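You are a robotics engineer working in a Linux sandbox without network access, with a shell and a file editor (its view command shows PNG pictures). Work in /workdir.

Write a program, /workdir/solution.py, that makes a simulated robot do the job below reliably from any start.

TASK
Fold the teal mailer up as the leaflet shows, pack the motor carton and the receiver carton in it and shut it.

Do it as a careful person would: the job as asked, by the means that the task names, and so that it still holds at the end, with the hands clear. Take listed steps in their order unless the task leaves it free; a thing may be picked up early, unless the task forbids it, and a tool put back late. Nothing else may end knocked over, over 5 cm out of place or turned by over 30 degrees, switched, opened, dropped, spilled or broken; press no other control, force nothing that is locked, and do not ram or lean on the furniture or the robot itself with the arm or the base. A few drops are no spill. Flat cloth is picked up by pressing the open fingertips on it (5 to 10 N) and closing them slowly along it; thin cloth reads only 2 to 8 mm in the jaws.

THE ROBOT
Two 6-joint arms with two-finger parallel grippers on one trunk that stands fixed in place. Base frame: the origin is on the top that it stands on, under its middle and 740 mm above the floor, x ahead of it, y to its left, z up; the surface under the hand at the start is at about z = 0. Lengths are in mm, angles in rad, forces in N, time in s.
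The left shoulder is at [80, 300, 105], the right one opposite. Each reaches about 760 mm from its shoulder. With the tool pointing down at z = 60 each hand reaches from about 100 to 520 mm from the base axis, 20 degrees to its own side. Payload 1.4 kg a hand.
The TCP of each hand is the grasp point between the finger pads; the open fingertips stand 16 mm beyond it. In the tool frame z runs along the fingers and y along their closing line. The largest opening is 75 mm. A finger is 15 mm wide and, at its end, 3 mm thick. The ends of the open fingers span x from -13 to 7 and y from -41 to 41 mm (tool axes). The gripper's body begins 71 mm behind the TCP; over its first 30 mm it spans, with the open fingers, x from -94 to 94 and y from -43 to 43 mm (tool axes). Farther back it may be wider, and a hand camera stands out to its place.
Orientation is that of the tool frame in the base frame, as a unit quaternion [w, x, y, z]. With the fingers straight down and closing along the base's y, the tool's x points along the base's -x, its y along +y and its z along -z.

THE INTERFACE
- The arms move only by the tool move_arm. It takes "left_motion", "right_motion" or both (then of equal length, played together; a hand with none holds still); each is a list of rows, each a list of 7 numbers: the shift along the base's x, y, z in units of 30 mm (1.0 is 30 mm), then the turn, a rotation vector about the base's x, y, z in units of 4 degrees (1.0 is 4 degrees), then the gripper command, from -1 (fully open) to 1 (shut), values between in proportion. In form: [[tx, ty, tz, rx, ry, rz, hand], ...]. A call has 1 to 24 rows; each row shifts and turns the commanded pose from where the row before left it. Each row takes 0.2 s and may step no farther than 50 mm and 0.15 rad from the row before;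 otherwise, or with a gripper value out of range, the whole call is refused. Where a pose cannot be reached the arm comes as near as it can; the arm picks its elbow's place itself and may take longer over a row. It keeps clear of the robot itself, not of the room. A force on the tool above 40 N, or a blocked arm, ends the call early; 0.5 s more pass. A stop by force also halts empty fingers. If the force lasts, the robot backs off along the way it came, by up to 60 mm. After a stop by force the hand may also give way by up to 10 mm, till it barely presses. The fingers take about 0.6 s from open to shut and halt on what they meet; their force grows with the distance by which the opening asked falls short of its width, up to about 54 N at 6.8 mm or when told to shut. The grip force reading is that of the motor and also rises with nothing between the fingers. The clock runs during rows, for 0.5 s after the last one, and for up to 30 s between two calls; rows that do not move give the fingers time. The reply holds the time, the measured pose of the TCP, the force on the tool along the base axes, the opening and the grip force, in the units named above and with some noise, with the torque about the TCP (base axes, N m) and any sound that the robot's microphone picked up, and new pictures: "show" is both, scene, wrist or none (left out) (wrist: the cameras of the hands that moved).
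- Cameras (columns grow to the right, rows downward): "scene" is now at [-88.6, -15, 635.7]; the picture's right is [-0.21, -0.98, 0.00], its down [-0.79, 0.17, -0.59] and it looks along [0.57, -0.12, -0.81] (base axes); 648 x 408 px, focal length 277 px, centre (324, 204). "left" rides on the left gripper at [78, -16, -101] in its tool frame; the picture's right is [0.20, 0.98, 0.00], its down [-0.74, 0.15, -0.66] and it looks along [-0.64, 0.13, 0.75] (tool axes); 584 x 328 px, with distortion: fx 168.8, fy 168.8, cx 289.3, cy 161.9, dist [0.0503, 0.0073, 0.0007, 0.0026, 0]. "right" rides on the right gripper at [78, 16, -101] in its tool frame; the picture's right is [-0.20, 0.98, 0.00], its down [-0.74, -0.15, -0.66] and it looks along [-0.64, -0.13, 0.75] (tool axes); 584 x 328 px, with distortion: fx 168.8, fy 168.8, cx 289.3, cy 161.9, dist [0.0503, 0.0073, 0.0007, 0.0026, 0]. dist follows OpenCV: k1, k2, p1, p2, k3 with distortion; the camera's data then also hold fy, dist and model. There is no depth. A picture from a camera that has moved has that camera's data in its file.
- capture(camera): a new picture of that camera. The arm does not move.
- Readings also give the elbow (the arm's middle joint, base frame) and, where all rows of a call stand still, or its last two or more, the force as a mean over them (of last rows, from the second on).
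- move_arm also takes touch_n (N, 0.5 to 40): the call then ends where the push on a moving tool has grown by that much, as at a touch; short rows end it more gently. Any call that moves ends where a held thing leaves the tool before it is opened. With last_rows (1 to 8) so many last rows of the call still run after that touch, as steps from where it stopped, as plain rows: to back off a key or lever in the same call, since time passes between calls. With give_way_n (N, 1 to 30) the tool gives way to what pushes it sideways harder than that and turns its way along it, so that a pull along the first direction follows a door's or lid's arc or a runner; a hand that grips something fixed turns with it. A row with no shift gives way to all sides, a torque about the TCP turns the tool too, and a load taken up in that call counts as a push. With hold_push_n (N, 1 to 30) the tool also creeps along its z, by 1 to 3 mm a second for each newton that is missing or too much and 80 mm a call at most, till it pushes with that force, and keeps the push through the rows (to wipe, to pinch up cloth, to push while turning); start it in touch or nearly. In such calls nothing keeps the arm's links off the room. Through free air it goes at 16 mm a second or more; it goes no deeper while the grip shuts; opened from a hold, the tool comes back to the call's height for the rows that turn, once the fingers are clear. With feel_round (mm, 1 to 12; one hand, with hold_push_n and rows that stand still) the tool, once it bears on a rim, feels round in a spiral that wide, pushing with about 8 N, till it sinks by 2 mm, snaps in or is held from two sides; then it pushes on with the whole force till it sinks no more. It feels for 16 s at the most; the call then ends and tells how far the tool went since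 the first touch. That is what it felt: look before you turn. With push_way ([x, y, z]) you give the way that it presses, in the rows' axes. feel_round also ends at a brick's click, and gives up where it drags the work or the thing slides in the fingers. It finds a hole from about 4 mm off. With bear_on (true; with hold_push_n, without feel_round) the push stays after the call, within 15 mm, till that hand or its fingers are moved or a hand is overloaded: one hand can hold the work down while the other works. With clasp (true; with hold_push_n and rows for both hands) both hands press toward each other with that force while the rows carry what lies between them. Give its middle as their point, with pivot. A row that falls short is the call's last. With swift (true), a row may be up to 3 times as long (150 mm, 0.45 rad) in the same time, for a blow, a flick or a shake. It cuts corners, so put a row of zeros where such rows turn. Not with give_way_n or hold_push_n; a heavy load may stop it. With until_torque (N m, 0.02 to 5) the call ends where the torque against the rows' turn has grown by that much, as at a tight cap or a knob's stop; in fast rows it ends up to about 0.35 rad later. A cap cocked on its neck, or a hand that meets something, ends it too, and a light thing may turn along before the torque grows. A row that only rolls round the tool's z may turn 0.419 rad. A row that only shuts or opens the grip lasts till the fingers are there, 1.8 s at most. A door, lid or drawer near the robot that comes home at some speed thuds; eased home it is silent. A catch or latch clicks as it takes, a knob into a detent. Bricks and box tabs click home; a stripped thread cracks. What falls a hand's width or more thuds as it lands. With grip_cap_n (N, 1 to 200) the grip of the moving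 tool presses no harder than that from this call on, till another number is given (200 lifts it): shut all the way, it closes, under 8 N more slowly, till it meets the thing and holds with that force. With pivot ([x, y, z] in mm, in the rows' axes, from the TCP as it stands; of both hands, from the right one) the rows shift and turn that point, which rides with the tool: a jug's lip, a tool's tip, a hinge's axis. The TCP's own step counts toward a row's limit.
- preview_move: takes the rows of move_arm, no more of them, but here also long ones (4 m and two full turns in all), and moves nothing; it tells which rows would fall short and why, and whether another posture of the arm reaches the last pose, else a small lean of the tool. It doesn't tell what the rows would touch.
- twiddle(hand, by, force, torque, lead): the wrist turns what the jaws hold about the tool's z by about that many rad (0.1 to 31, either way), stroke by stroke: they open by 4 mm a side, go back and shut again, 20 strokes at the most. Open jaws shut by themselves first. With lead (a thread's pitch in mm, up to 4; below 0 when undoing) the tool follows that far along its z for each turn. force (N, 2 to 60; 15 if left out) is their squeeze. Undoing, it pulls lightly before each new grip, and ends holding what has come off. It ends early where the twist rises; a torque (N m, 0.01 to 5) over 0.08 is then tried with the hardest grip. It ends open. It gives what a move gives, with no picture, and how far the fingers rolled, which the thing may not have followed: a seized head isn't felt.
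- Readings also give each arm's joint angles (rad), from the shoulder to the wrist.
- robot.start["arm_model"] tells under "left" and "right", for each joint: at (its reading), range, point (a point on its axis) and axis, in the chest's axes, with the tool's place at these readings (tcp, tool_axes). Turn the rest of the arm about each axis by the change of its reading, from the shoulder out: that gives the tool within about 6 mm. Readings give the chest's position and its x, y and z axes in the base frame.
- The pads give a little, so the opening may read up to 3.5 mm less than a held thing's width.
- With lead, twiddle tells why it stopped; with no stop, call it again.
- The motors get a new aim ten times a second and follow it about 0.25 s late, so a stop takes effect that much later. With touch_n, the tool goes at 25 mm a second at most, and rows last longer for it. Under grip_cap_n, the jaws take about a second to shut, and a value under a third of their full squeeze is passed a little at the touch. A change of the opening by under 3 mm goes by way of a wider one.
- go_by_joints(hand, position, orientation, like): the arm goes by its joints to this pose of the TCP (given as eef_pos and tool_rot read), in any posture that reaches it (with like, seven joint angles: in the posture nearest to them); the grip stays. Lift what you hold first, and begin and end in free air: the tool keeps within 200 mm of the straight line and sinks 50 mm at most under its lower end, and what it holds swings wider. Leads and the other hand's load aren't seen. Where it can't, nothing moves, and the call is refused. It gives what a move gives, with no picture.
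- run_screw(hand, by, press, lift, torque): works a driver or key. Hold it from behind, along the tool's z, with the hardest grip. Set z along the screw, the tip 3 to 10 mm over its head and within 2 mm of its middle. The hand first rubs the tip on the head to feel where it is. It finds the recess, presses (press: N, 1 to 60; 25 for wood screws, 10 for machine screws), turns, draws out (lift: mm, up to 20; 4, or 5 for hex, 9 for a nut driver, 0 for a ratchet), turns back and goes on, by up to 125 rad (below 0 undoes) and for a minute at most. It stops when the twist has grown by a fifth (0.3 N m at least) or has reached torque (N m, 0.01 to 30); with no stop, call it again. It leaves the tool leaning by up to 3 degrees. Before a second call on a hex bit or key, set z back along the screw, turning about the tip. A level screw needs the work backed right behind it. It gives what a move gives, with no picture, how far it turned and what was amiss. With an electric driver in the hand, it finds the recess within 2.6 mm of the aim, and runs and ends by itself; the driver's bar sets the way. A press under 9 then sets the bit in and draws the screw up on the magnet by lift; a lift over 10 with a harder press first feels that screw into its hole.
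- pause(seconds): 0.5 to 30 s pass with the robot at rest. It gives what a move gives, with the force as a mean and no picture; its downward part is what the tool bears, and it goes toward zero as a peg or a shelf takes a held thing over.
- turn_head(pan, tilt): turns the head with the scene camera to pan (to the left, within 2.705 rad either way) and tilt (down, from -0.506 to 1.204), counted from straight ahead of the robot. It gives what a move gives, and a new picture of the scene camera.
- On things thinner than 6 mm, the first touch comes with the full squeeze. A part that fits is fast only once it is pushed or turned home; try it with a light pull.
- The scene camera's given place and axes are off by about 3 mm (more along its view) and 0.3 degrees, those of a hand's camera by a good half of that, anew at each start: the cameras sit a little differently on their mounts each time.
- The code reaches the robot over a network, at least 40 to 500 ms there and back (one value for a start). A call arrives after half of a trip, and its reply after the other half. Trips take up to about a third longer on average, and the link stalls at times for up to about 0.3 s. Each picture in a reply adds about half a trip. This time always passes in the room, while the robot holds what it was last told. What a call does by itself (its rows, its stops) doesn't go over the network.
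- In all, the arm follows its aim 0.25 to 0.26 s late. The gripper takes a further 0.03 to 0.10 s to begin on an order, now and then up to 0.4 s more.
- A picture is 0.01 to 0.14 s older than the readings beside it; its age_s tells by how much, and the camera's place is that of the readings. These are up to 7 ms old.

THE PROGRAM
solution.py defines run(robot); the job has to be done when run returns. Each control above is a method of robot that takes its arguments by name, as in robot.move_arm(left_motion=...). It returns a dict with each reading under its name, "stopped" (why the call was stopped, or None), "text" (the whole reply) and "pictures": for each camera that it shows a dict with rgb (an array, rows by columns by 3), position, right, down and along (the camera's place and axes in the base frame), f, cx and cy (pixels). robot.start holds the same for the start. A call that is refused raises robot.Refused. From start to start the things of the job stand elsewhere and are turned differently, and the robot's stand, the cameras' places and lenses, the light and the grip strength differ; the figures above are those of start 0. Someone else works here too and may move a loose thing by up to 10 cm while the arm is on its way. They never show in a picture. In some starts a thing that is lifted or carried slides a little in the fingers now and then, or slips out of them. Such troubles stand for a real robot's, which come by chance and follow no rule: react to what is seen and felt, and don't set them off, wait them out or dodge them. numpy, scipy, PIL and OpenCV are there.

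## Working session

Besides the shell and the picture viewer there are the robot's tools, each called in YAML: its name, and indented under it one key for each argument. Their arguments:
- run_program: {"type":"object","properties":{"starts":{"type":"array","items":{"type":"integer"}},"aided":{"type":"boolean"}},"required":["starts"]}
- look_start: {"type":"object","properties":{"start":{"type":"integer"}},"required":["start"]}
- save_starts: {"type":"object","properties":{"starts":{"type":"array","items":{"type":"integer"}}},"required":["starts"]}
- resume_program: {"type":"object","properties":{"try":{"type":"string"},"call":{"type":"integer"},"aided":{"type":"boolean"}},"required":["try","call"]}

Start 0 reads:
t: 0.0
left_eef_pos: [397.5, 294.1, 115.2]
left_tool_rot: [-0.004, 0.001, 1.0, -0.007]
left_contact_force: [-0.1, 0.3, -0.6]
left_moment: [0.0, 0.01, 0.0]
left_width: 74.9
left_grip_force: 0.0
left_joint angles: [0.01, 0.438, 0.0, 1.33, 1.384, 1.557, 0.009]
left_elbow: [191.9, 298.8, 343.8]
right_eef_pos: [190.3, -628.2, 117.4]
right_tool_rot: [0.002, 0.003, 1.0, -0.002]
right_contact_force: [0.0, 0.4, 0.7]
right_moment: [0.0, 0.01, -0.01]
right_width: 74.9
right_grip_force: 0.1
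right_joint angles: [-1.084, 0.38, 0.0, 1.4, 1.356, 1.571, -1.077]
right_elbow: [115.1, -403.9, 350.0]
chest position: [0.1, -0.2, 105.0]
chest axes: [[1.0, 0.0, 0.0], [0.0, 1.0, 0.0], [0.0, 0.0, 1.0]]
head pan, tilt: [-0.208, 0.946]
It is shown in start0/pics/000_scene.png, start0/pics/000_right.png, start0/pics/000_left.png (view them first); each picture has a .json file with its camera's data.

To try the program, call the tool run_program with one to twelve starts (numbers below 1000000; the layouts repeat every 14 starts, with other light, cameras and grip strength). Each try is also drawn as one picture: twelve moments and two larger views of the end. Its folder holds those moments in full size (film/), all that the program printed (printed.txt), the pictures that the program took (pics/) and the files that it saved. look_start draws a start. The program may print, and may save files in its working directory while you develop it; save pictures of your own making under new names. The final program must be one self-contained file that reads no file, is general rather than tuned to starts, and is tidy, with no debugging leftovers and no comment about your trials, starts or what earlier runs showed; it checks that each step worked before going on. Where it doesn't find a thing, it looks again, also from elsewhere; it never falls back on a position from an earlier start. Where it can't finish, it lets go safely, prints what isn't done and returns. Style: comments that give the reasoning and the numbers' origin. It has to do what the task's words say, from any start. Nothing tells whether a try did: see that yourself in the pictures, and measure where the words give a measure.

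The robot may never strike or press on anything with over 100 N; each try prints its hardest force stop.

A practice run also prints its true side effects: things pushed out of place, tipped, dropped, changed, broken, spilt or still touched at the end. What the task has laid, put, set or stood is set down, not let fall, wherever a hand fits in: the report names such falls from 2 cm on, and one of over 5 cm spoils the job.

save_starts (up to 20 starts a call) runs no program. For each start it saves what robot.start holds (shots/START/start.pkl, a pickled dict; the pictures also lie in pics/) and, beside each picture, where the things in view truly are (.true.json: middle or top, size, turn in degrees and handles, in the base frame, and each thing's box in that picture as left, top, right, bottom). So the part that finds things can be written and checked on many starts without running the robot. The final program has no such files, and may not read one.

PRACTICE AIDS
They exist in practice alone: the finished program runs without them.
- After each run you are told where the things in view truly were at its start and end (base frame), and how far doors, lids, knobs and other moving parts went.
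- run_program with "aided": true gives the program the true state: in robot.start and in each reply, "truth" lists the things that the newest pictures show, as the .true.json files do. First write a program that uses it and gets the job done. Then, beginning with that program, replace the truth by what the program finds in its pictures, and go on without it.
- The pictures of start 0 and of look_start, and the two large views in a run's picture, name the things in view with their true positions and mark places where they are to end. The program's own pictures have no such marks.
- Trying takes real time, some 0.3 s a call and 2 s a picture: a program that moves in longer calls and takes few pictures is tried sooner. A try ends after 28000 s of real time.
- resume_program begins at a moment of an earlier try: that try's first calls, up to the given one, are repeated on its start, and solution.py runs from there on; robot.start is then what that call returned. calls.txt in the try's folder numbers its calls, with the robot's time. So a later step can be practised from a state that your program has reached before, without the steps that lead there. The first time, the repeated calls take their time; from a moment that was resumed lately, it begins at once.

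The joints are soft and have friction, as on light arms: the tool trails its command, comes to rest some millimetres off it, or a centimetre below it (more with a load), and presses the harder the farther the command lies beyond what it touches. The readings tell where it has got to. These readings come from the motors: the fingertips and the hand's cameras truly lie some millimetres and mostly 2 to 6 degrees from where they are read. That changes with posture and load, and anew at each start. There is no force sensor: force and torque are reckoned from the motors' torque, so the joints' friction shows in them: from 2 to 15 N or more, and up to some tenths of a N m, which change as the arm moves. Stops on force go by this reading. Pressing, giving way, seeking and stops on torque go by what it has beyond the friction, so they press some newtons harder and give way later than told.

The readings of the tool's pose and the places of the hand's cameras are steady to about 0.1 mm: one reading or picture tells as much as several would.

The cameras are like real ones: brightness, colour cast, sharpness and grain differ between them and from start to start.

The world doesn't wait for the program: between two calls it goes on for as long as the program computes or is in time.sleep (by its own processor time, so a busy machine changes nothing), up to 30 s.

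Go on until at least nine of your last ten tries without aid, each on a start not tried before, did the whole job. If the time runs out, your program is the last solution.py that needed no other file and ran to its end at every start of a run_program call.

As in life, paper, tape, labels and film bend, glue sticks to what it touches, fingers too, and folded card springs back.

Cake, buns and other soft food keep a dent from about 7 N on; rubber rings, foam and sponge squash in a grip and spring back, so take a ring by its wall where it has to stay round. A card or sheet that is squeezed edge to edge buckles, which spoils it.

```bash
cd /workdir; ls -laR . | head -50; cat start0/pics/*.json; nproc; free -g; python3 -V; pip list 2>/dev/null
```

```text
.:
total 16
drwxr-xr-x  4 agent agent 4096 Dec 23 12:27 .
drwxr-xr-x 22 root  root  4096 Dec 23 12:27 ..
drwxr-xr-x  2 agent agent 4096 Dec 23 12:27 pics
drwxr-xr-x  3 agent agent 4096 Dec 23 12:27 start0

./pics:
total 8
drwxr-xr-x 2 agent agent 4096 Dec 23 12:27 .
drwxr-xr-x 4 agent agent 4096 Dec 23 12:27 ..

./start0:
total 12
drwxr-xr-x 3 agent agent 4096 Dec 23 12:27 .
drwxr-xr-x 4 agent agent 4096 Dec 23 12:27 ..
drwxr-xr-x 2 agent agent 4096 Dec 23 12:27 pics

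./start0/pics:
total 976
drwxr-xr-x 2 agent agent   4096 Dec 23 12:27 .
drwxr-xr-x 3 agent agent   4096 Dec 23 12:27 ..
-rw-r--r-- 1 agent agent    273 Jan  1  1970 000_left.json
-rw-r--r-- 1 agent agent 259624 Jan  1  1970 000_left.png
-rw-r--r-- 1 agent agent    274 Jan  1  1970 000_right.json
-rw-r--r-- 1 agent agent 286215 Jan  1  1970 000_right.png
-rw-r--r-- 1 agent agent    196 Jan  1  1970 000_scene.json
-rw-r--r-- 1 agent agent 428956 Jan  1  1970 000_scene.png
{"position": [321.0, 279.3, 216.9], "right": [-0.2016, 0.9794, -0.0108], "down": [0.7451, 0.1605, 0.6473], "along": [0.6358, 0.1225, -0.7621], "f": 168.8, "cx": 289.3, "cy": 161.9, "fy": 168.8, "dist": [0.0503, 0.0073, 0.0007, 0.0026, 0], "model": "radial", "age_s": 0.038}{"position": [111.4, -611.6, 217.6], "right": [0.2083, 0.978, -0.0038], "down": [0.7355, -0.1541, 0.6598], "along": [0.6447, -0.1404, -0.7514], "f": 168.8, "cx": 289.3, "cy": 161.9, "fy": 168.8, "dist": [0.0503, 0.0073, 0.0007, 0.0026, 0], "model": "radial", "age_s": 0.055}{"position": [-88.6, -15.0, 635.7], "right": [-0.2061, -0.9785, 0.0], "down": [-0.7935, 0.1672, -0.5852], "along": [0.5727, -0.1206, -0.8109], "f": 276.8, "cx": 324.0, "cy": 204.0, "age_s": 0.053}2
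               total        used        free      shared  buff/cache   available
Mem:               3           0           3           0           0           3
Swap:              0           0           0
Python 3.13.15
```

View /workdir/start0/pics/000_scene.png

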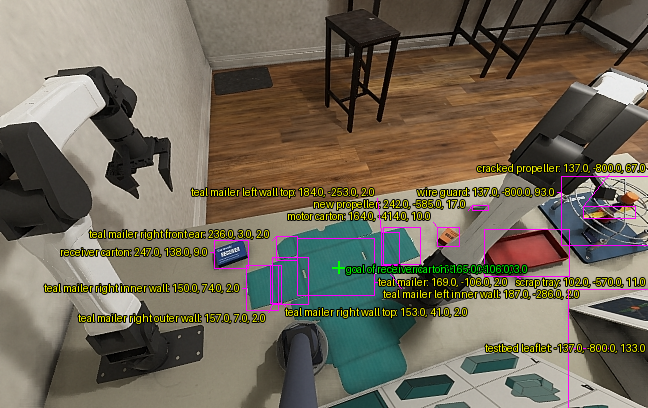

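View /workdir/start0/pics/000_right.png

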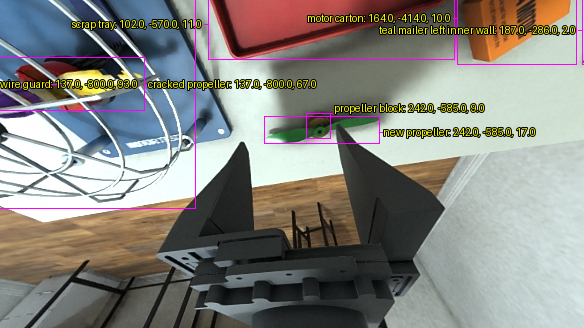

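View /workdir/start0/pics/000_left.png

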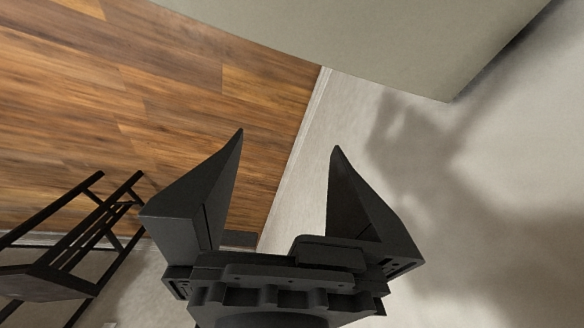

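save_starts:
  starts: [0,1,2,3,4,5,6,7,8,9,10,11,12,13]

```text
shots/0: start.pkl, pics/000_scene.true.json, pics/000_right.true.json, pics/000_left.true.json
shots/1: start.pkl, pics/000_scene.true.json, pics/000_right.true.json, pics/000_left.true.json
shots/2: start.pkl, pics/000_scene.true.json, pics/000_right.true.json, pics/000_left.true.json
shots/3: start.pkl, pics/000_scene.true.json, pics/000_right.true.json, pics/000_left.true.json
shots/4: start.pkl, pics/000_scene.true.json, pics/000_right.true.json, pics/000_left.true.json
shots/5: start.pkl, pics/000_scene.true.json, pics/000_right.true.json, pics/000_left.true.json
shots/6: start.pkl, pics/000_scene.true.json, pics/000_right.true.json, pics/000_left.true.json
shots/7: start.pkl, pics/000_scene.true.json, pics/000_right.true.json, pics/000_left.true.json
shots/8: start.pkl, pics/000_scene.true.json, pics/000_right.true.json, pics/000_left.true.json
shots/9: start.pkl, pics/000_scene.true.json, pics/000_right.true.json, pics/000_left.true.json
shots/10: start.pkl, pics/000_scene.true.json, pics/000_right.true.json, pics/000_left.true.json
shots/11: start.pkl, pics/000_scene.true.json, pics/000_right.true.json, pics/000_left.true.json
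shots/12: start.pkl, pics/000_scene.true.json, pics/000_right.true.json, pics/000_left.true.json
shots/13: start.pkl, pics/000_scene.true.json, pics/000_right.true.json, pics/000_left.true.json
```

look_start:
  start: 1

```text
t: 0.0
left_eef_pos: [396.9, 294.9, 115.0]
left_tool_rot: [-0.007, -0.001, 1.0, -0.005]
left_contact_force: [-0.4, 0.4, 0.1]
left_moment: [-0.01, 0.0, 0.06]
left_width: 75.0
left_grip_force: 0.0
left_joint angles: [0.009, 0.438, 0.0, 1.332, 1.386, 1.56, 0.01]
left_elbow: [192.2, 298.9, 344.0]
right_eef_pos: [204.7, -518.7, 119.8]
right_tool_rot: [-0.004, 0.001, 1.0, 0.002]
right_contact_force: [-0.1, -0.3, 0.2]
right_moment: [-0.02, -0.01, -0.03]
right_width: 75.0
right_grip_force: 0.0
right_joint angles: [-0.857, 0.07, 0.0, 1.777, 1.302, 1.574, -0.857]
right_elbow: [85.0, -329.1, 367.9]
chest position: [-0.0, -0.1, 104.9]
chest axes: [[1.0, 0.0, 0.0], [0.0, 1.0, 0.0], [0.0, 0.0, 1.0]]
head pan, tilt: [-0.269, 1.021]
pictures: runs/002_start1/pics/000_scene.png, runs/002_start1/pics/000_right.png, runs/002_start1/pics/000_left.png
```

```bash
cd /workdir; cat shots/0/pics/000_scene.true.json; echo; ls -R shots/0; python3 -c "
import pickle
d=pickle.load(open('shots/0/start.pkl','rb'))
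for k,v in d.items():
    if k=='pictures':
        for c,p in v.items(): print(c,{a:(b if a!='rgb' else b.shape) for a,b in p.items()})
    else: print(k,':',v)
"; python3 -c "import cv2,scipy,numpy;print(cv2.__version__,scipy.__version__,numpy.__version__)"; python3 -c "import matplotlib"; python3 -c "import mujoco"
```

```text
{"time_s": 0.0, "things": [{"name": "teal mailer", "centre": [169.0, -106.0, 2.0], "size": [166.0, 98.0, 3.0], "yaw": 96.0, "tilt": 0, "foot_top_z": [0.0, 3.0], "box": [297, 238, 374, 295]}, {"name": "motor carton", "centre": [164.0, -414.0, 10.0], "size": [62.0, 44.0, 20.0], "yaw": 34.0, "tilt": 0, "foot_top_z": [0.0, 20.0], "box": [437, 227, 459, 246]}, {"name": "teal mailer inside", "top": [165.0, -106.0, 3.0], "size": [122.0, 71.0], "yaw": 96.0}, {"name": "receiver carton", "centre": [247.0, 138.0, 9.0], "size": [70.0, 46.0, 17.0], "yaw": -79.0, "tilt": 0, "foot_top_z": [0.0, 17.0], "box": [214, 240, 248, 268]}, {"name": "new propeller", "centre": [242.0, -585.0, 17.0], "size": [152.0, 21.0, 9.0], "yaw": 90.0, "tilt": 0, "foot_top_z": [12.0, 21.0], "box": [472, 205, 488, 210]}, {"name": "propeller block", "centre": [242.0, -585.0, 9.0], "size": [32.0, 32.0, 17.0], "yaw": 90.0, "tilt": 0, "foot_top_z": [0.0, 17.0]}, {"name": "scrap tray", "centre": [102.0, -570.0, 11.0], "size": [190.0, 85.0, 22.0], "yaw": 90.0, "tilt": 0, "foot_top_z": [0.0, 22.0], "box": [484, 229, 569, 276]}, {"name": "wire guard", "centre": [137.0, -800.0, 93.0], "size": [188.0, 188.0, 82.0], "yaw": 90.0, "tilt": 0, "foot_top_z": [52.0, 134.0], "box": [561, 176, 648, 245]}, {"name": "cracked propeller", "centre": [137.0, -800.0, 67.0], "size": [152.0, 21.0, 9.0], "yaw": 90.0, "tilt": 0, "foot_top_z": [62.0, 71.0], "box": [583, 206, 635, 218]}, {"name": "teal mailer right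 inner wall", "centre": [150.0, 74.0, 2.0], "handles": [[147.0, 96.0, 2.0]], "moves": "turns", "axis": [0.99, 0.1, 0.0], "pivot": [153.0, 44.0, 2.0], "now": -0.0, "shut_open": [90.0, 0.0], "box": [246, 265, 278, 310]}, {"name": "teal mailer right front ear", "centre": [236.0, 3.0, 2.0], "handles": [[230.0, 18.0, 2.0]], "moves": "turns", "axis": [0.99, 0.1, 0.0], "pivot": [240.0, -18.0, 2.0], "now": -0.0, "shut_open": [90.0, 0.0], "box": [276, 236, 297, 260]}, {"name": "teal mailer left inner wall", "centre": [187.0, -286.0, 2.0], "handles": [[190.0, -308.0, 2.0]], "moves": "turns", "axis": [-0.99, -0.1, 0.0], "pivot": [184.0, -256.0, 2.0], "now": -0.0, "shut_open": [90.0, 0.0], "box": [383, 227, 420, 264]}, {"name": "teal mailer right wall top", "centre": [153.0, 41.0, 2.0], "moves": "turns", "axis": [0.99, 0.1, 0.0], "pivot": [154.0, 37.0, 2.0], "now": -0.0, "shut_open": [90.0, 0.0], "box": [270, 265, 281, 303]}, {"name": "testbed leaflet", "centre": [-137.0, -800.0, 133.0], "size": [420.0, 193.0, 265.0], "yaw": 90.0, "tilt": 0, "foot_top_z": [0.0, 265.0], "box": [568, 289, 648, 408]}, {"name": "teal mailer left wall top", "centre": [184.0, -253.0, 2.0], "moves": "turns", "axis": [-0.99, -0.1, 0.0], "pivot": [184.0, -250.0, 2.0], "now": -0.0, "shut_open": [90.0, 0.0], "box": [381, 232, 399, 265]}, {"name": "teal mailer right outer wall", "centre": [157.0, 7.0, 2.0], "moves": "turns", "axis": [0.99, 0.1, 0.0], "pivot": [160.0, -23.0, 2.0], "now": -0.0, "shut_open": [90.0, 0.0], "box": [272, 257, 308, 304]}]}
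shots/0:
pics
start.pkl

shots/0/pics:
000_left.json
000_left.png
000_left.true.json
000_right.json
000_right.png
000_right.true.json
000_scene.json
000_scene.png
000_scene.true.json
stopped : None
text : t: 0.0
left_eef_pos: [397.5, 294.1, 115.2]
left_tool_rot: [-0.004, 0.001, 1.0, -0.007]
left_contact_force: [-0.1, 0.3, -0.6]
left_moment: [0.0, 0.01, 0.0]
left_width: 74.9
left_grip_force: 0.0
left_joint angles: [0.01, 0.438, 0.0, 1.33, 1.384, 1.557, 0.009]
left_elbow: [191.9, 298.8, 343.8]
right_eef_pos: [190.3, -628.2, 117.4]
right_tool_rot: [0.002, 0.003, 1.0, -0.002]
right_contact_force: [0.0, 0.4, 0.7]
right_moment: [0.0, 0.01, -0.01]
right_width: 74.9
right_grip_force: 0.1
right_joint angles: [-1.084, 0.38, 0.0, 1.4, 1.356, 1.571, -1.077]
right_elbow: [115.1, -403.9, 350.0]
chest position: [0.1, -0.2, 105.0]
chest axes: [[1.0, 0.0, 0.0], [0.0, 1.0, 0.0], [0.0, 0.0, 1.0]]
head pan, tilt: [-0.208, 0.946]
t : 0.0
left_eef_pos : [397.5, 294.1, 115.2]
left_tool_rot : [-0.004, 0.001, 1.0, -0.007]
left_contact_force : [-0.1, 0.3, -0.6]
left_moment : [0.0, 0.01, 0.0]
left_width : 74.9
left_grip_force : 0.0
left_joint angles : [0.01, 0.438, 0.0, 1.33, 1.384, 1.557, 0.009]
left_elbow : [191.9, 298.8, 343.8]
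right_eef_pos : [190.3, -628.2, 117.4]
right_tool_rot : [0.002, 0.003, 1.0, -0.002]
right_contact_force : [0.0, 0.4, 0.7]
right_moment : [0.0, 0.01, -0.01]
right_width : 74.9
right_grip_force : 0.1
right_joint angles : [-1.084, 0.38, 0.0, 1.4, 1.356, 1.571, -1.077]
right_elbow : [115.1, -403.9, 350.0]
chest position : [0.1, -0.2, 105.0]
chest axes : [[1.0, 0.0, 0.0], [0.0, 1.0, 0.0], [0.0, 0.0, 1.0]]
head pan, tilt : [-0.208, 0.946]
scene {'position': array([-88.6, -15. , 635.7]), 'right': array([-0.2061, -0.9785,  0.    ]), 'down': array([-0.7935,  0.1672, -0.5852]), 'along': array([ 0.5727, -0.1206, -0.8109]), 'f': 276.8, 'cx': 324.0, 'cy': 204.0, 'age_s': 0.053, 'rgb': (408, 648, 3)}
right {'position': array([ 111.4, -611.6,  217.6]), 'right': array([ 0.2083,  0.978 , -0.0038]), 'down': array([ 0.7355, -0.1541,  0.6598]), 'along': array([ 0.6447, -0.1404, -0.7514]), 'f': 168.8, 'cx': 289.3, 'cy': 161.9, 'fy': 168.8, 'dist': array([0.0503, 0.0073, 0.0007, 0.0026, 0.    ]), 'model': 'radial', 'age_s': 0.055, 'rgb': (328, 584, 3)}
left {'position': array([321. , 279.3, 216.9]), 'right': array([-0.2016,  0.9794, -0.0108]), 'down': array([0.7451, 0.1605, 0.6473]), 'along': array([ 0.6358,  0.1225, -0.7621]), 'f': 168.8, 'cx': 289.3, 'cy': 161.9, 'fy': 168.8, 'dist': array([0.0503, 0.0073, 0.0007, 0.0026, 0.    ]), 'model': 'radial', 'age_s': 0.038, 'rgb': (328, 584, 3)}
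arm_model : {'left': {'at': [0.01012, 0.4379, 0.0, 1.32994, 1.38317, 1.55753, 0.0089], 'range': [[-2.58309, 3.01942], [-1.53589, 2.05949], [0.0, 0.0], [0.03491, 3.05433], [-1.53589, 1.53589], [0.03491, 3.10669], [-2.05949, 2.05949]], 'point': [[60.0, 300.0, -40.9], [80.0, 299.8, 0.0], [80.0, 299.8, 0.0], [191.9, 298.6, 239.1], [443.9, 296.1, 250.0], [482.7, 295.7, 175.6], [442.9, 295.6, 140.7]], 'axis': [[0.0, 0.0, -1.0], [0.0102, 0.9999, 0.0], [0.0, 0.0, 0.0], [0.0102, 0.9999, 0.0], [0.0102, 0.9999, 0.0], [0.9999, -0.0102, -0.0095], [0.0096, 0.0132, 0.9999]], 'slides': [False, False, False, False, False, False, False], 'tcp': [397.6, 294.0, 10.2], 'tool_axes': [[-1.0, 0.0012, 0.0096], [0.0011, 0.9999, -0.0132], [-0.0096, -0.0132, -0.9999]]}, 'right': {'at': [-1.08333, 0.38066, 0.0, 1.39993, 1.35542, 1.5701, -1.07774], 'range': [[-2.58309, 3.01942], [-1.53589, 2.05949], [0.0, 0.0], [0.03491, 3.05433], [-1.53589, 1.53589], [0.03491, 3.10669], [-2.05949, 2.05949]], 'point': [[60.0, -300.0, -40.9], [69.4, -317.7, 0.0], [69.4, -317.7, 0.0], [115.3, -404.3, 245.1], [233.4, -627.1, 252.8], [252.1, -662.3, 179.1], [233.7, -627.6, 143.5]], 'axis': [[0.0, 0.0, 1.0], [0.8835, 0.4685, 0.0], [0.0, 0.0, 0.0], [0.8835, 0.4685, 0.0], [0.8835, 0.4685, 0.0], [-0.4685, 0.8835, -0.0057], [0.0033, -0.0047, -1.0]], 'slides': [False, False, False, False, False, False, False], 'tcp': [190.2, -628.0, 12.4], 'tool_axes': [[-1.0, 0.0056, -0.0033], [0.0056, 1.0, -0.0047], [0.0033, -0.0047, -1.0]]}}
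4.12.0 1.16.1 2.3.5Traceback (most recent call last):
  File "<string>", line 1, in <module>
    import matplotlib
ModuleNotFoundError: No module named 'matplotlib'
```

```bash
cd /workdir; mkdir -p tmp; python3 -c "
import cv2,numpy as np
ims=[cv2.imread(f'shots/{i}/pics/000_scene.png') for i in range(14)]
print([i.shape for i in ims])
ims=[cv2.resize(i,(648,408)) for i in ims]
for k in range(3):
    s=ims[k*6:k*6+6]
    while len(s)<6: s.append(np.zeros_like(ims[0]))
    cv2.imwrite(f'tmp/m{k}.png',np.vstack([np.hstack(s[0:2]),np.hstack(s[2:4]),np.hstack(s[4:6])]))
"
```

```text
[(408, 648, 3), (408, 648, 3), (408, 648, 3), (408, 648, 3), (408, 648, 3), (408, 648, 3), (408, 648, 3), (408, 648, 3), (408, 648, 3), (408, 648, 3), (408, 648, 3), (408, 648, 3), (408, 648, 3), (408, 648, 3)]
```

View /workdir/tmp/m0.png

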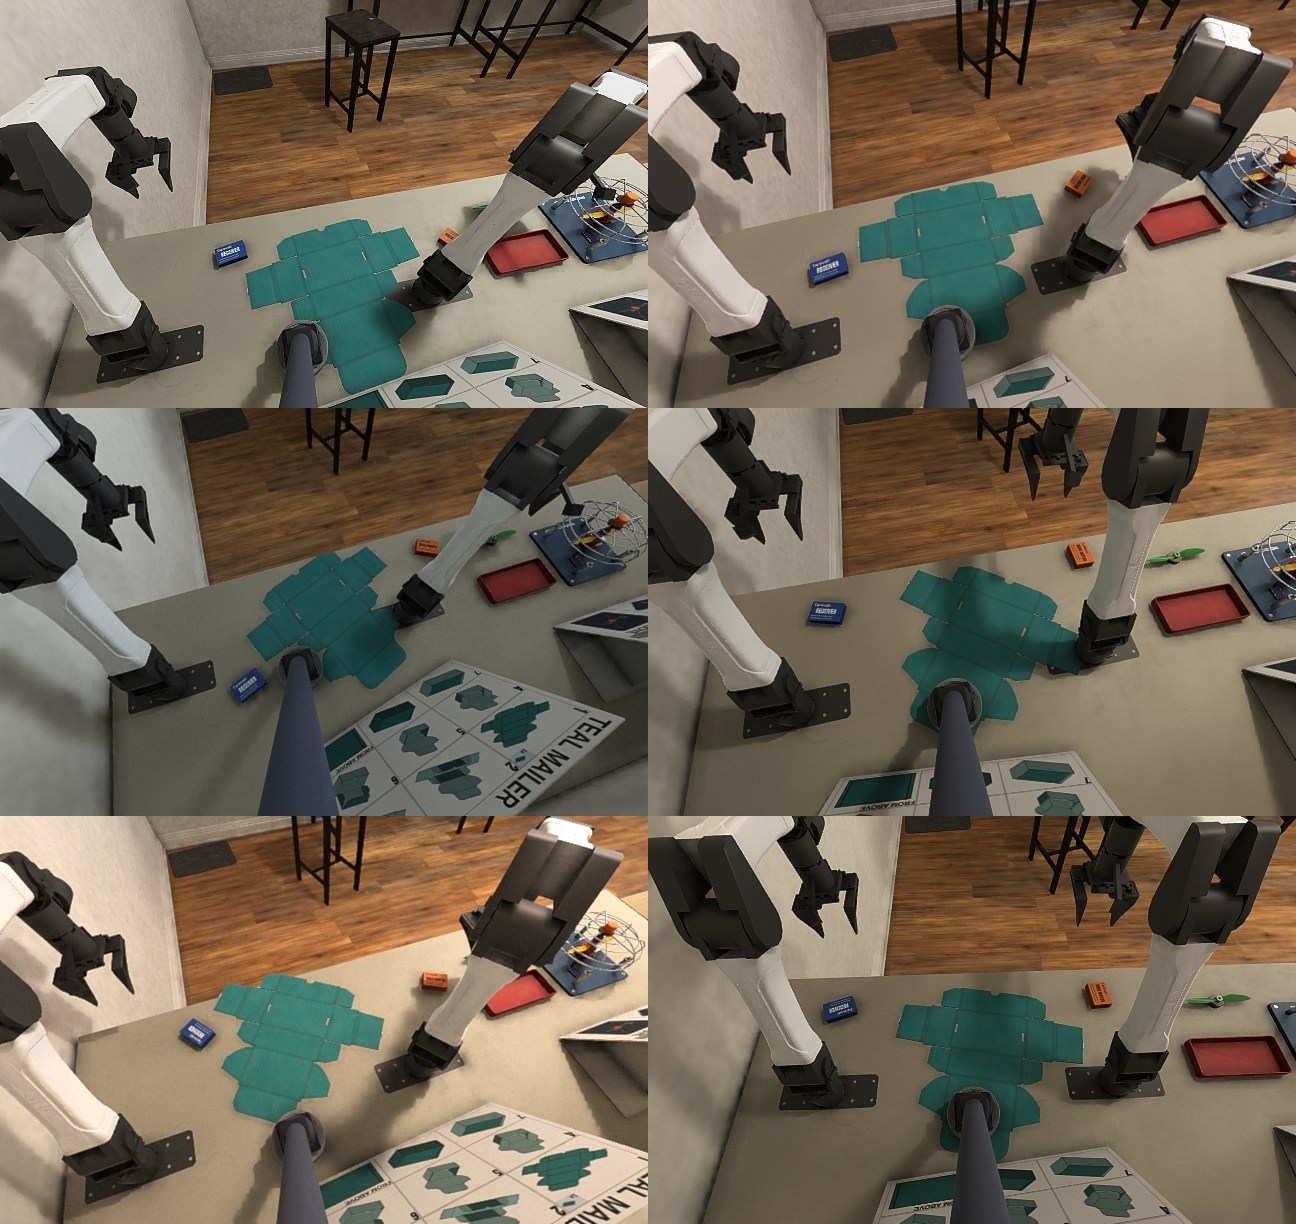

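View /workdir/tmp/m1.png

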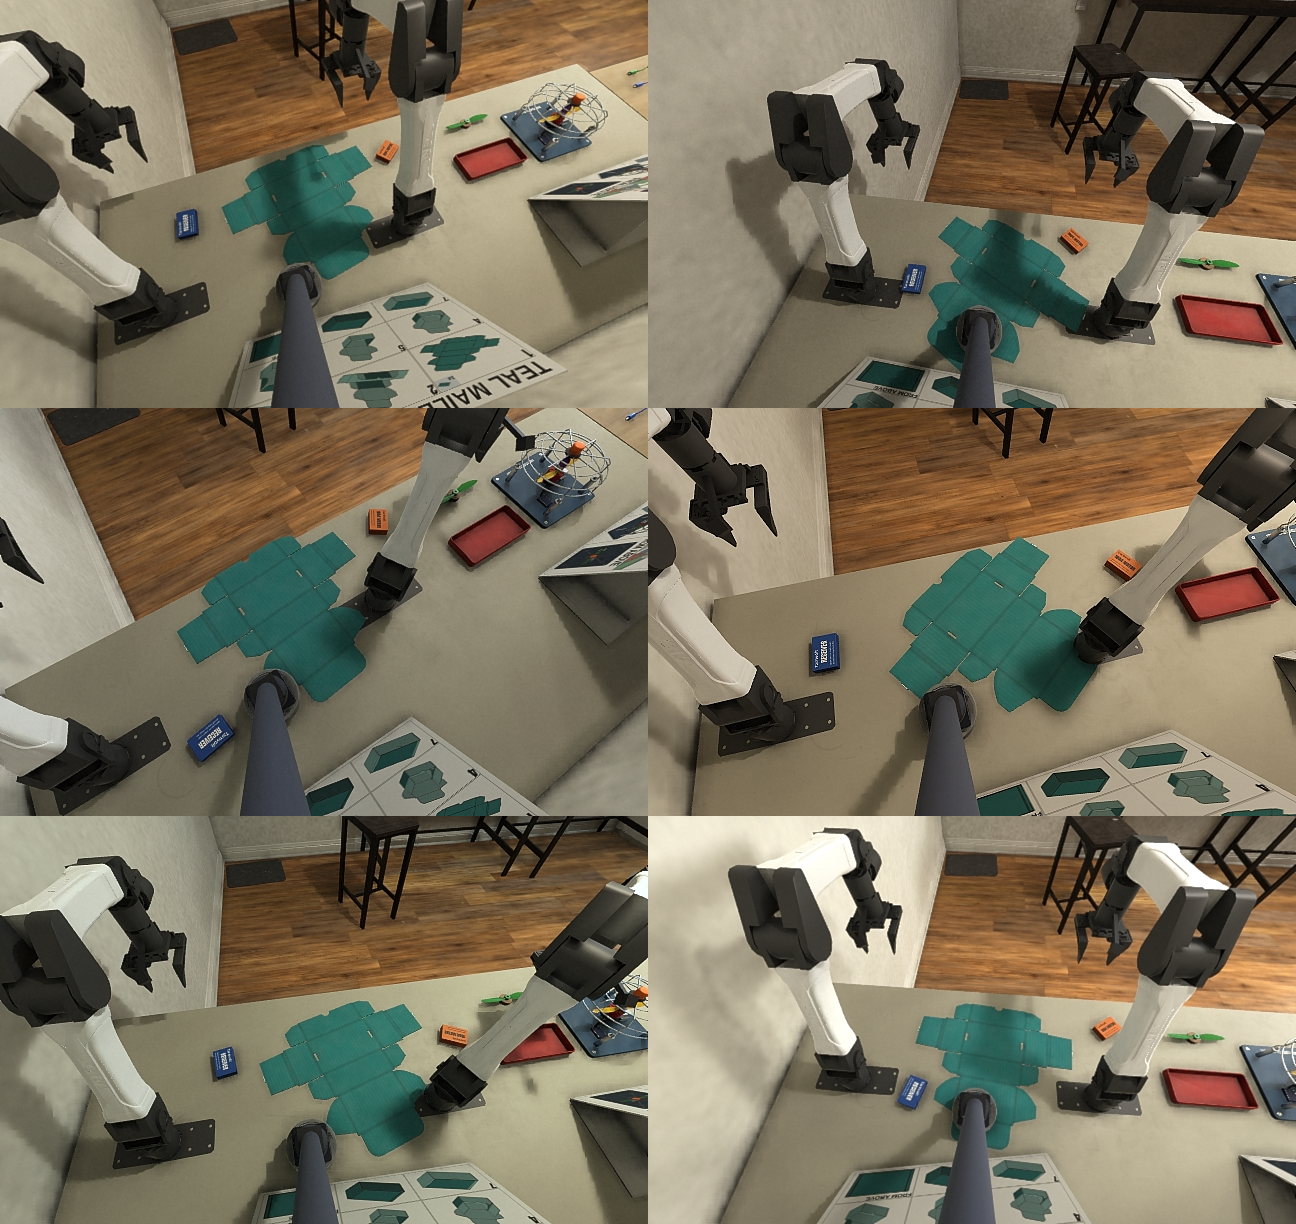

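View /workdir/tmp/m2.png

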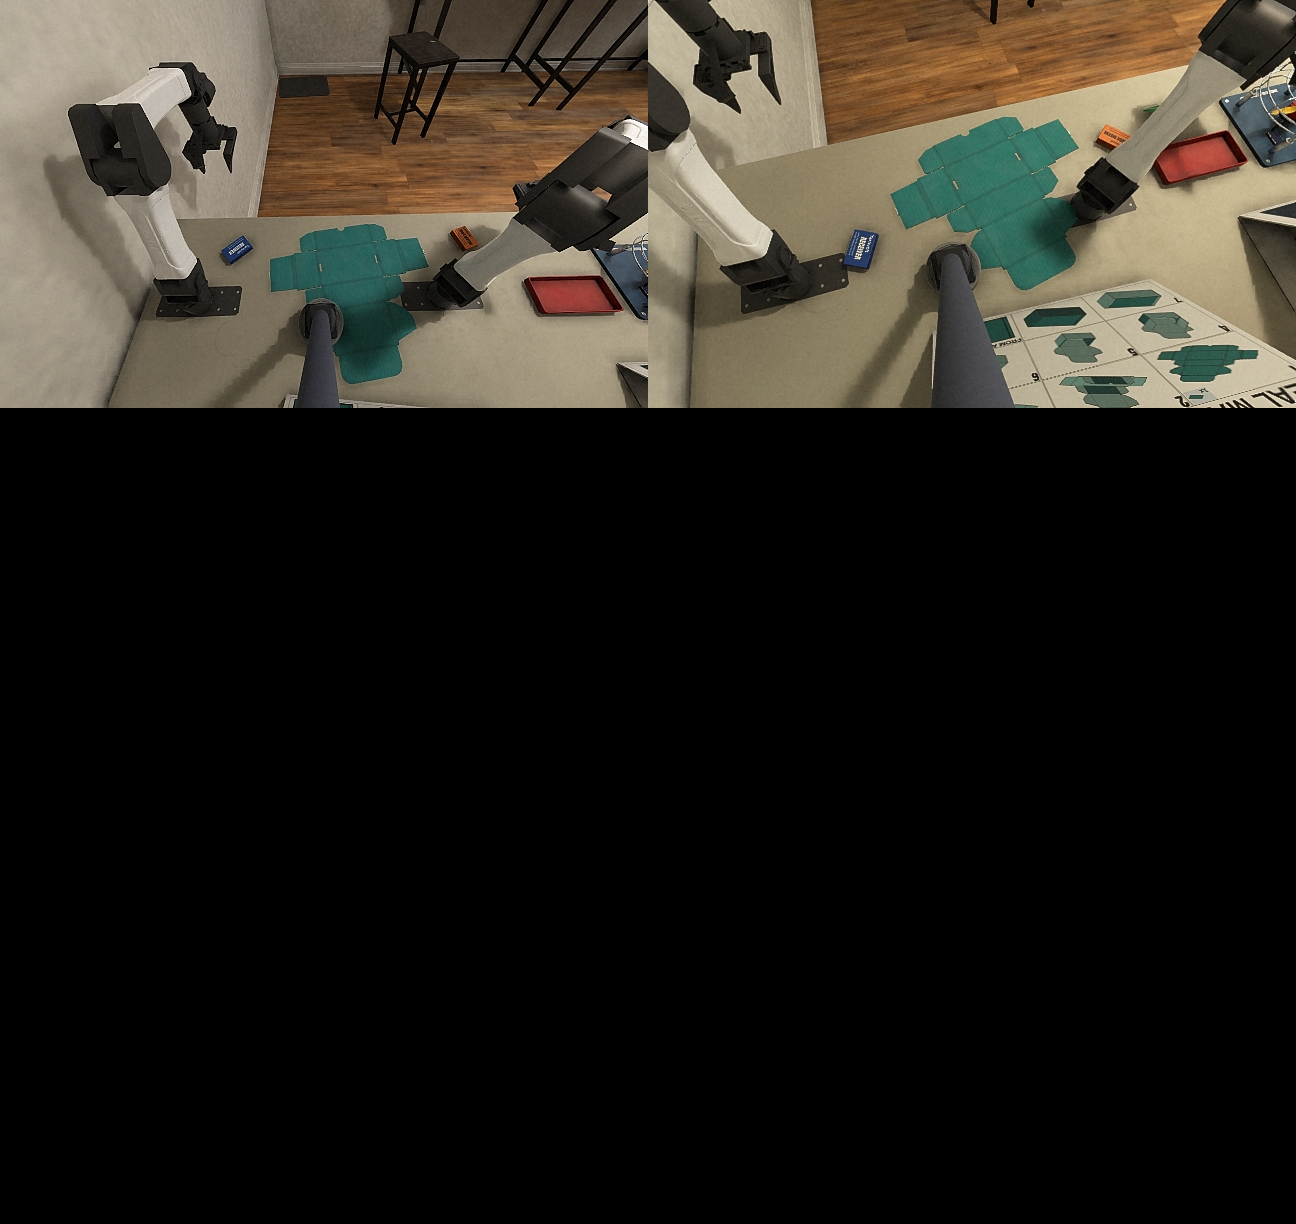

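```bash
cd /workdir; python3 -c "
import json
for i in range(14):
    print('---',i)
    seen=set()
    for c in ['scene','left','right']:
        d=json.load(open(f'shots/{i}/pics/000_{c}.true.json'))
        for t in d['things']:
            if t['name'] in seen: continue
            seen.add(t['name'])
            if t['name'] in('teal mailer','motor carton','receiver carton') or 'leaflet' in t['name'] or 'mailer' not in t['name']:
                print('  ',t['name'],t.get('centre'),t.get('size'),t.get('yaw'))
"
```

```text
--- 0
   teal mailer [169.0, -106.0, 2.0] [166.0, 98.0, 3.0] 96.0
   motor carton [164.0, -414.0, 10.0] [62.0, 44.0, 20.0] 34.0
   receiver carton [247.0, 138.0, 9.0] [70.0, 46.0, 17.0] -79.0
   new propeller [242.0, -585.0, 17.0] [152.0, 21.0, 9.0] 90.0
   propeller block [242.0, -585.0, 9.0] [32.0, 32.0, 17.0] 90.0
   scrap tray [102.0, -570.0, 11.0] [190.0, 85.0, 22.0] 90.0
   wire guard [137.0, -800.0, 93.0] [188.0, 188.0, 82.0] 90.0
   cracked propeller [137.0, -800.0, 67.0] [152.0, 21.0, 9.0] 90.0
   testbed leaflet [-137.0, -800.0, 133.0] [420.0, 193.0, 265.0] 90.0
--- 1
   teal mailer [231.0, -61.0, 2.0] [166.0, 98.0, 3.0] 87.0
   motor carton [257.0, -393.0, 10.0] [62.0, 44.0, 20.0] 126.0
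   receiver carton [197.0, 214.0, 9.0] [70.0, 46.0, 17.0] -83.0
   new propeller [242.0, -585.0, 17.0] [152.0, 21.0, 9.0] 90.0
   propeller block [242.0, -585.0, 9.0] [32.0, 32.0, 17.0] 90.0
   scrap tray [102.0, -570.0, 11.0] [190.0, 85.0, 22.0] 90.0
   wire guard [137.0, -800.0, 93.0] [188.0, 188.0, 82.0] 90.0
   cracked propeller [137.0, -800.0, 67.0] [152.0, 21.0, 9.0] 90.0
--- 2
   teal mailer [168.0, -101.0, 2.0] [166.0, 98.0, 3.0] 112.0
   motor carton [224.0, -439.0, 10.0] [62.0, 44.0, 20.0] -119.0
   receiver carton [6.0, 126.0, 9.0] [70.0, 46.0, 17.0] -68.0
   new propeller [192.0, -635.0, 17.0] [152.0, 21.0, 9.0] 90.0
   propeller block [192.0, -635.0, 9.0] [32.0, 32.0, 17.0] 90.0
   scrap tray [52.0, -620.0, 11.0] [190.0, 85.0, 22.0] 90.0
   wire guard [87.0, -850.0, 93.0] [188.0, 188.0, 82.0] 90.0
   cracked propeller [87.0, -850.0, 67.0] [152.0, 21.0, 9.0] 90.0
--- 3
   teal mailer [175.0, -112.0, 2.0] [166.0, 98.0, 3.0] 53.0
   motor carton [293.0, -361.0, 10.0] [62.0, 44.0, 20.0] -180.0
   receiver carton [257.0, 241.0, 9.0] [70.0, 46.0, 17.0] -106.0
   new propeller [242.0, -585.0, 17.0] [152.0, 21.0, 9.0] 90.0
   propeller block [242.0, -585.0, 9.0] [32.0, 32.0, 17.0] 90.0
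--- 4
   teal mailer [282.0, -81.0, 2.0] [166.0, 98.0, 3.0] 55.0
   motor carton [251.0, -448.0, 10.0] [62.0, 44.0, 20.0] -119.0
   receiver carton [308.0, 159.0, 9.0] [70.0, 46.0, 17.0] 37.0
   scrap tray [152.0, -620.0, 11.0] [190.0, 85.0, 22.0] 90.0
   new propeller [292.0, -635.0, 17.0] [152.0, 21.0, 9.0] 90.0
   wire guard [187.0, -850.0, 93.0] [188.0, 188.0, 82.0] 90.0
   cracked propeller [187.0, -850.0, 67.0] [152.0, 21.0, 9.0] 90.0
--- 5
   teal mailer [183.0, -43.0, 2.0] [166.0, 98.0, 3.0] 79.0
   motor carton [268.0, -310.0, 10.0] [62.0, 44.0, 20.0] -176.0
   receiver carton [253.0, 306.0, 9.0] [70.0, 46.0, 17.0] 109.0
   new propeller [242.0, -585.0, 17.0] [152.0, 21.0, 9.0] 90.0
   propeller block [242.0, -585.0, 9.0] [32.0, 32.0, 17.0] 90.0
--- 6
   teal mailer [261.0, -83.0, 2.0] [166.0, 98.0, 3.0] 99.0
   motor carton [277.0, -357.0, 10.0] [62.0, 44.0, 20.0] -53.0
   receiver carton [250.0, 218.0, 9.0] [70.0, 46.0, 17.0] -4.0
--- 7
   teal mailer [168.0, -59.0, 2.0] [166.0, 98.0, 3.0] 61.0
   motor carton [264.0, -241.0, 10.0] [62.0, 44.0, 20.0] -136.0
   receiver carton [101.0, 179.0, 9.0] [70.0, 46.0, 17.0] 1.0
   new propeller [242.0, -585.0, 17.0] [152.0, 21.0, 9.0] 90.0
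   propeller block [242.0, -585.0, 9.0] [32.0, 32.0, 17.0] 90.0
--- 8
   teal mailer [206.0, -107.0, 2.0] [166.0, 98.0, 3.0] 95.0
   motor carton [228.0, -418.0, 10.0] [62.0, 44.0, 20.0] 145.0
   receiver carton [1.0, 131.0, 9.0] [70.0, 46.0, 17.0] 98.0
   new propeller [192.0, -635.0, 17.0] [152.0, 21.0, 9.0] 90.0
   propeller block [192.0, -635.0, 9.0] [32.0, 32.0, 17.0] 90.0
   scrap tray [52.0, -620.0, 11.0] [190.0, 85.0, 22.0] 90.0
   wire guard [87.0, -850.0, 93.0] [188.0, 188.0, 82.0] 90.0
   cracked propeller [87.0, -850.0, 67.0] [152.0, 21.0, 9.0] 90.0
--- 9
   teal mailer [197.0, -100.0, 2.0] [166.0, 98.0, 3.0] 127.0
   motor carton [221.0, -440.0, 10.0] [62.0, 44.0, 20.0] -150.0
   receiver carton [170.0, 207.0, 9.0] [70.0, 46.0, 17.0] -2.0
   new propeller [242.0, -635.0, 17.0] [152.0, 21.0, 9.0] 90.0
   propeller block [242.0, -635.0, 9.0] [32.0, 32.0, 17.0] 90.0
   scrap tray [102.0, -620.0, 11.0] [190.0, 85.0, 22.0] 90.0
   wire guard [137.0, -850.0, 93.0] [188.0, 188.0, 82.0] 90.0
   cracked propeller [137.0, -850.0, 67.0] [152.0, 21.0, 9.0] 90.0
   testbed leaflet [-137.0, -850.0, 133.0] [420.0, 193.0, 265.0] 90.0
--- 10
   teal mailer [226.0, -113.0, 2.0] [166.0, 98.0, 3.0] 106.0
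   motor carton [203.0, -392.0, 10.0] [62.0, 44.0, 20.0] 64.0
   receiver carton [222.0, 181.0, 9.0] [70.0, 46.0, 17.0] -170.0
   scrap tray [152.0, -570.0, 11.0] [190.0, 85.0, 22.0] 90.0
   new propeller [292.0, -585.0, 17.0] [152.0, 21.0, 9.0] 90.0
   propeller block [292.0, -585.0, 9.0] [32.0, 32.0, 17.0] 90.0
   wire guard [187.0, -800.0, 93.0] [188.0, 188.0, 82.0] 90.0
   cracked propeller [187.0, -800.0, 67.0] [152.0, 21.0, 9.0] 90.0
   testbed leaflet [-87.0, -800.0, 133.0] [420.0, 193.0, 265.0] 90.0
--- 11
   teal mailer [190.0, -40.0, 2.0] [166.0, 98.0, 3.0] 84.0
   motor carton [250.0, -351.0, 10.0] [62.0, 44.0, 20.0] -55.0
   receiver carton [37.0, 153.0, 9.0] [70.0, 46.0, 17.0] 164.0
   new propeller [242.0, -585.0, 17.0] [152.0, 21.0, 9.0] 90.0
   propeller block [242.0, -585.0, 9.0] [32.0, 32.0, 17.0] 90.0
--- 12
   teal mailer [149.0, -77.0, 2.0] [166.0, 98.0, 3.0] 98.0
   motor carton [210.0, -409.0, 10.0] [62.0, 44.0, 20.0] -162.0
   receiver carton [193.0, 229.0, 9.0] [70.0, 46.0, 17.0] 131.0
   new propeller [192.0, -635.0, 17.0] [152.0, 21.0, 9.0] 90.0
   propeller block [192.0, -635.0, 9.0] [32.0, 32.0, 17.0] 90.0
   scrap tray [52.0, -620.0, 11.0] [190.0, 85.0, 22.0] 90.0
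   wire guard [87.0, -850.0, 93.0] [188.0, 188.0, 82.0] 90.0
--- 13
   teal mailer [195.0, -122.0, 2.0] [166.0, 98.0, 3.0] 102.0
   motor carton [192.0, -415.0, 10.0] [62.0, 44.0, 20.0] 43.0
   receiver carton [89.0, 165.0, 9.0] [70.0, 46.0, 17.0] 155.0
   new propeller [242.0, -585.0, 17.0] [152.0, 21.0, 9.0] 90.0
   propeller block [242.0, -585.0, 9.0] [32.0, 32.0, 17.0] 90.0
   scrap tray [102.0, -570.0, 11.0] [190.0, 85.0, 22.0] 90.0
   wire guard [137.0, -800.0, 93.0] [188.0, 188.0, 82.0] 90.0
   cracked propeller [137.0, -800.0, 67.0] [152.0, 21.0, 9.0] 90.0
   testbed leaflet [-137.0, -800.0, 133.0] [420.0, 193.0, 265.0] 90.0
```

run_program:
  starts: [4]
  aided: true

```text
start 4: the program ran to its end; ended at 16 s after 8 calls; force stops 0; side effects: none; picture: runs/003_start4/film.png
truly, at the start (base frame, mm): teal mailer middle [282.0, -81.0, 2.0], turned 55.0 degrees; motor carton middle [251.0, -448.0, 10.0], turned -119.0 degrees; teal mailer inside top [279.0, -79.0, 3.0], turned 55.0 degrees; receiver carton middle [308.0, 159.0, 9.0], turned 37.0 degrees; scrap tray middle [152.0, -620.0, 11.0], turned 90.0 degrees; new propeller middle [292.0, -635.0, 17.0], turned 90.0 degrees; teal mailer right inner wall middle [385.0, 67.0, 2.0], turned to -0.0 degrees (shut 90.0, open 0.0); teal mailer right wall top middle [366.0, 40.0, 2.0], turned to -0.0 degrees (shut 90.0, open 0.0); teal mailer right back ear middle [276.0, 46.0, 2.0], turned to 0.0 degrees (shut 90.0, open 0.0); teal mailer right lid wing middle [207.0, 86.0, 2.0], turned to 0.0 degrees (shut 90.0, open 0.0); teal mailer right outer wall middle [347.0, 12.0, 2.0], turned to -0.0 degrees (shut 90.0, open 0.0); teal mailer left inner wall middle [179.0, -230.0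, 2.0], turned to -0.0 degrees (shut 90.0, open 0.0); wire guard middle [187.0, -850.0, 93.0], turned 90.0 degrees; cracked propeller middle [187.0, -850.0, 67.0], turned 90.0 degrees; teal mailer left wall top middle [197.0, -203.0, 2.0], turned to -0.0 degrees (shut 90.0, open 0.0); teal mailer left front ear middle [288.0, -209.0, 2.0], turned to -0.0 degrees (shut 90.0, open 0.0)
truly, at the end (base frame, mm): teal mailer middle [282.0, -81.0, 2.0], turned 55.0 degrees; motor carton middle [251.0, -448.0, 10.0], turned -119.0 degrees; teal mailer inside top [279.0, -79.0, 3.0], turned 55.0 degrees; receiver carton middle [308.0, 159.0, 9.0], turned 37.0 degrees; scrap tray middle [152.0, -620.0, 11.0], turned 90.0 degrees; new propeller middle [292.0, -635.0, 17.0], turned 90.0 degrees; teal mailer right inner wall middle [385.0, 67.0, 2.0], turned to -0.0 degrees (shut 90.0, open 0.0); teal mailer right wall top middle [366.0, 40.0, 2.0], turned to -0.0 degrees (shut 90.0, open 0.0); teal mailer right back ear middle [276.0, 46.0, 2.0], turned to 0.0 degrees (shut 90.0, open 0.0); teal mailer right lid wing middle [207.0, 86.0, 2.0], turned to 0.0 degrees (shut 90.0, open 0.0); teal mailer right outer wall middle [347.0, 12.0, 2.0], turned to -0.0 degrees (shut 90.0, open 0.0); teal mailer left inner wall middle [179.0, -230.0, 2.0], turned to -0.0 degrees (shut 90.0, open 0.0); wire guard middle [187.0, -850.0, 93.0], turned 90.0 degrees; cracked propeller middle [187.0, -850.0, 67.0], turned 90.0 degrees; teal mailer left wall top middle [197.0, -203.0, 2.0], turned to -0.0 degrees (shut 90.0, open 0.0); teal mailer left front ear middle [288.0, -209.0, 2.0], turned to -0.0 degrees (shut 90.0, open 0.0)
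truly, parts that move: teal mailer right inner wall turns from 90 (shut) to 0 (open) degrees: -0 at the start, -0 to -0 on the way, -0 at the end; teal mailer right wall top turns from 90 (shut) to 0 (open) degrees: -0 at the start, -0 to -0 on the way, -0 at the end; teal mailer right back ear turns from 90 (shut) to 0 (open) degrees: 0 at the start, 0 to 0 on the way, 0 at the end; teal mailer right lid wing turns from 90 (shut) to 0 (open) degrees: 0 at the start, 0 to 0 on the way, 0 at the end; teal mailer right outer wall turns from 90 (shut) to 0 (open) degrees: -0 at the start, -0 to -0 on the way, -0 at the end; teal mailer left inner wall turns from 90 (shut) to 0 (open) degrees: -0 at the start, -0 to -0 on the way, -0 at the end; teal mailer left wall top turns from 90 (shut) to 0 (open) degrees: -0 at the start, -0 to -0 on the way, -0 at the end; teal mailer left front ear turns from 90 (shut) to 0 (open) degrees: -0 at the start, -0 to -0 on the way, -0 at the end
0, 0.0]}
    {'name': 'teal mailer left inner wall', 'centre': [179.0, -230.0, 2.0], 'handles': [[166.0, -248.0, 2.0]], 'moves': 'turns', 'axis': [-0.82, 0.57, 0.0], 'pivot': [195.0, -205.0, 2.0], 'now': -0.0, 'shut_open': [90.0, 0.0]}
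    {'name': 'wire guard', 'centre': [187.0, -850.0, 93.0], 'size': [188.0, 188.0, 82.0], 'yaw': 90.0, 'tilt': 0, 'foot_top_z': [52.0, 134.0]}
    {'name': 'cracked propeller', 'centre': [187.0, -850.0, 67.0], 'size': [152.0, 21.0, 9.0], 'yaw': 90.0, 'tilt': 0, 'foot_top_z': [62.0, 71.0]}
    {'name': 'teal mailer left wall top', 'centre': [197.0, -203.0, 2.0], 'moves': 'turns', 'axis': [-0.82, 0.57, 0.0], 'pivot': [199.0, -200.0, 2.0], 'now': -0.0, 'shut_open': [90.0, 0.0]}
    {'name': 'teal mailer left front ear', 'centre': [288.0, -209.0, 2.0], 'handles': [[276.0, -220.0, 2.0]], 'moves': 'turns', 'axis': [-0.82, 0.57, 0.0], 'pivot': [302.0, -193.0, 2.0], 'now': -0.0, 'shut_open': [90.0, 0.0]}
t: 15.6
left_eef_pos: [399.3, 294.1, 110.5]
left_tool_rot: [0.0, 0.0, 1.0, -0.006]
left_contact_force: [0.2, -0.2, -0.6]
left_moment: [0.02, -0.01, -0.02]
left_width: 75.0
left_grip_force: 0.0
left_joint angles: [0.009, 0.435, 0.0, 1.351, 1.356, 1.559, 0.01]
left_elbow: [191.1, 299.1, 344.0]
right_eef_pos: [191.8, -526.5, 120.0]
right_tool_rot: [-0.004, 0.003, 1.0, 0.0]
right_contact_force: [-0.5, -0.3, -0.7]
right_moment: [0.0, -0.02, -0.02]
right_width: 75.0
right_grip_force: 0.1
right_joint angles: [-0.908, 0.059, 0.0, 1.785, 1.302, 1.578, -0.902]
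right_elbow: [82.1, -328.0, 368.9]
chest position: [0.0, 0.1, 104.9]
chest axes: [[1.0, 0.0, 0.0], [0.0, 1.0, 0.0], [0.0, 0.0, 1.0]]
head pan, tilt: [1.501, 1.199]
['stopped', 'text', 't', 'left_eef_pos', 'left_tool_rot', 'left_contact_force', 'left_moment', 'left_width', 'left_grip_force', 'left_joint angles', 'left_elbow', 'right_eef_pos', 'right_tool_rot', 'right_contact_force', 'right_moment', 'right_width', 'right_grip_force', 'right_joint angles', 'right_elbow', 'chest position', 'chest axes', 'head pan, tilt', 'truth', 'pictures']
['Refused', '__class__', '__delattr__', '__dict__', '__dir__', '__doc__', '__eq__', '__firstlineno__', '__format__', '__ge__', '__getattr__', '__getattribute__', '__getstate__', '__gt__', '__hash__', '__init__', '__init_subclass__', '__le__', '__lt__', '__module__', '__ne__', '__new__', '__reduce__', '__reduce_ex__', '__repr__', '__setattr__', '__sizeof__', '__static_attributes__', '__str__', '__subclasshook__', '__weakref__', '_answer', '_n', 'start']
```

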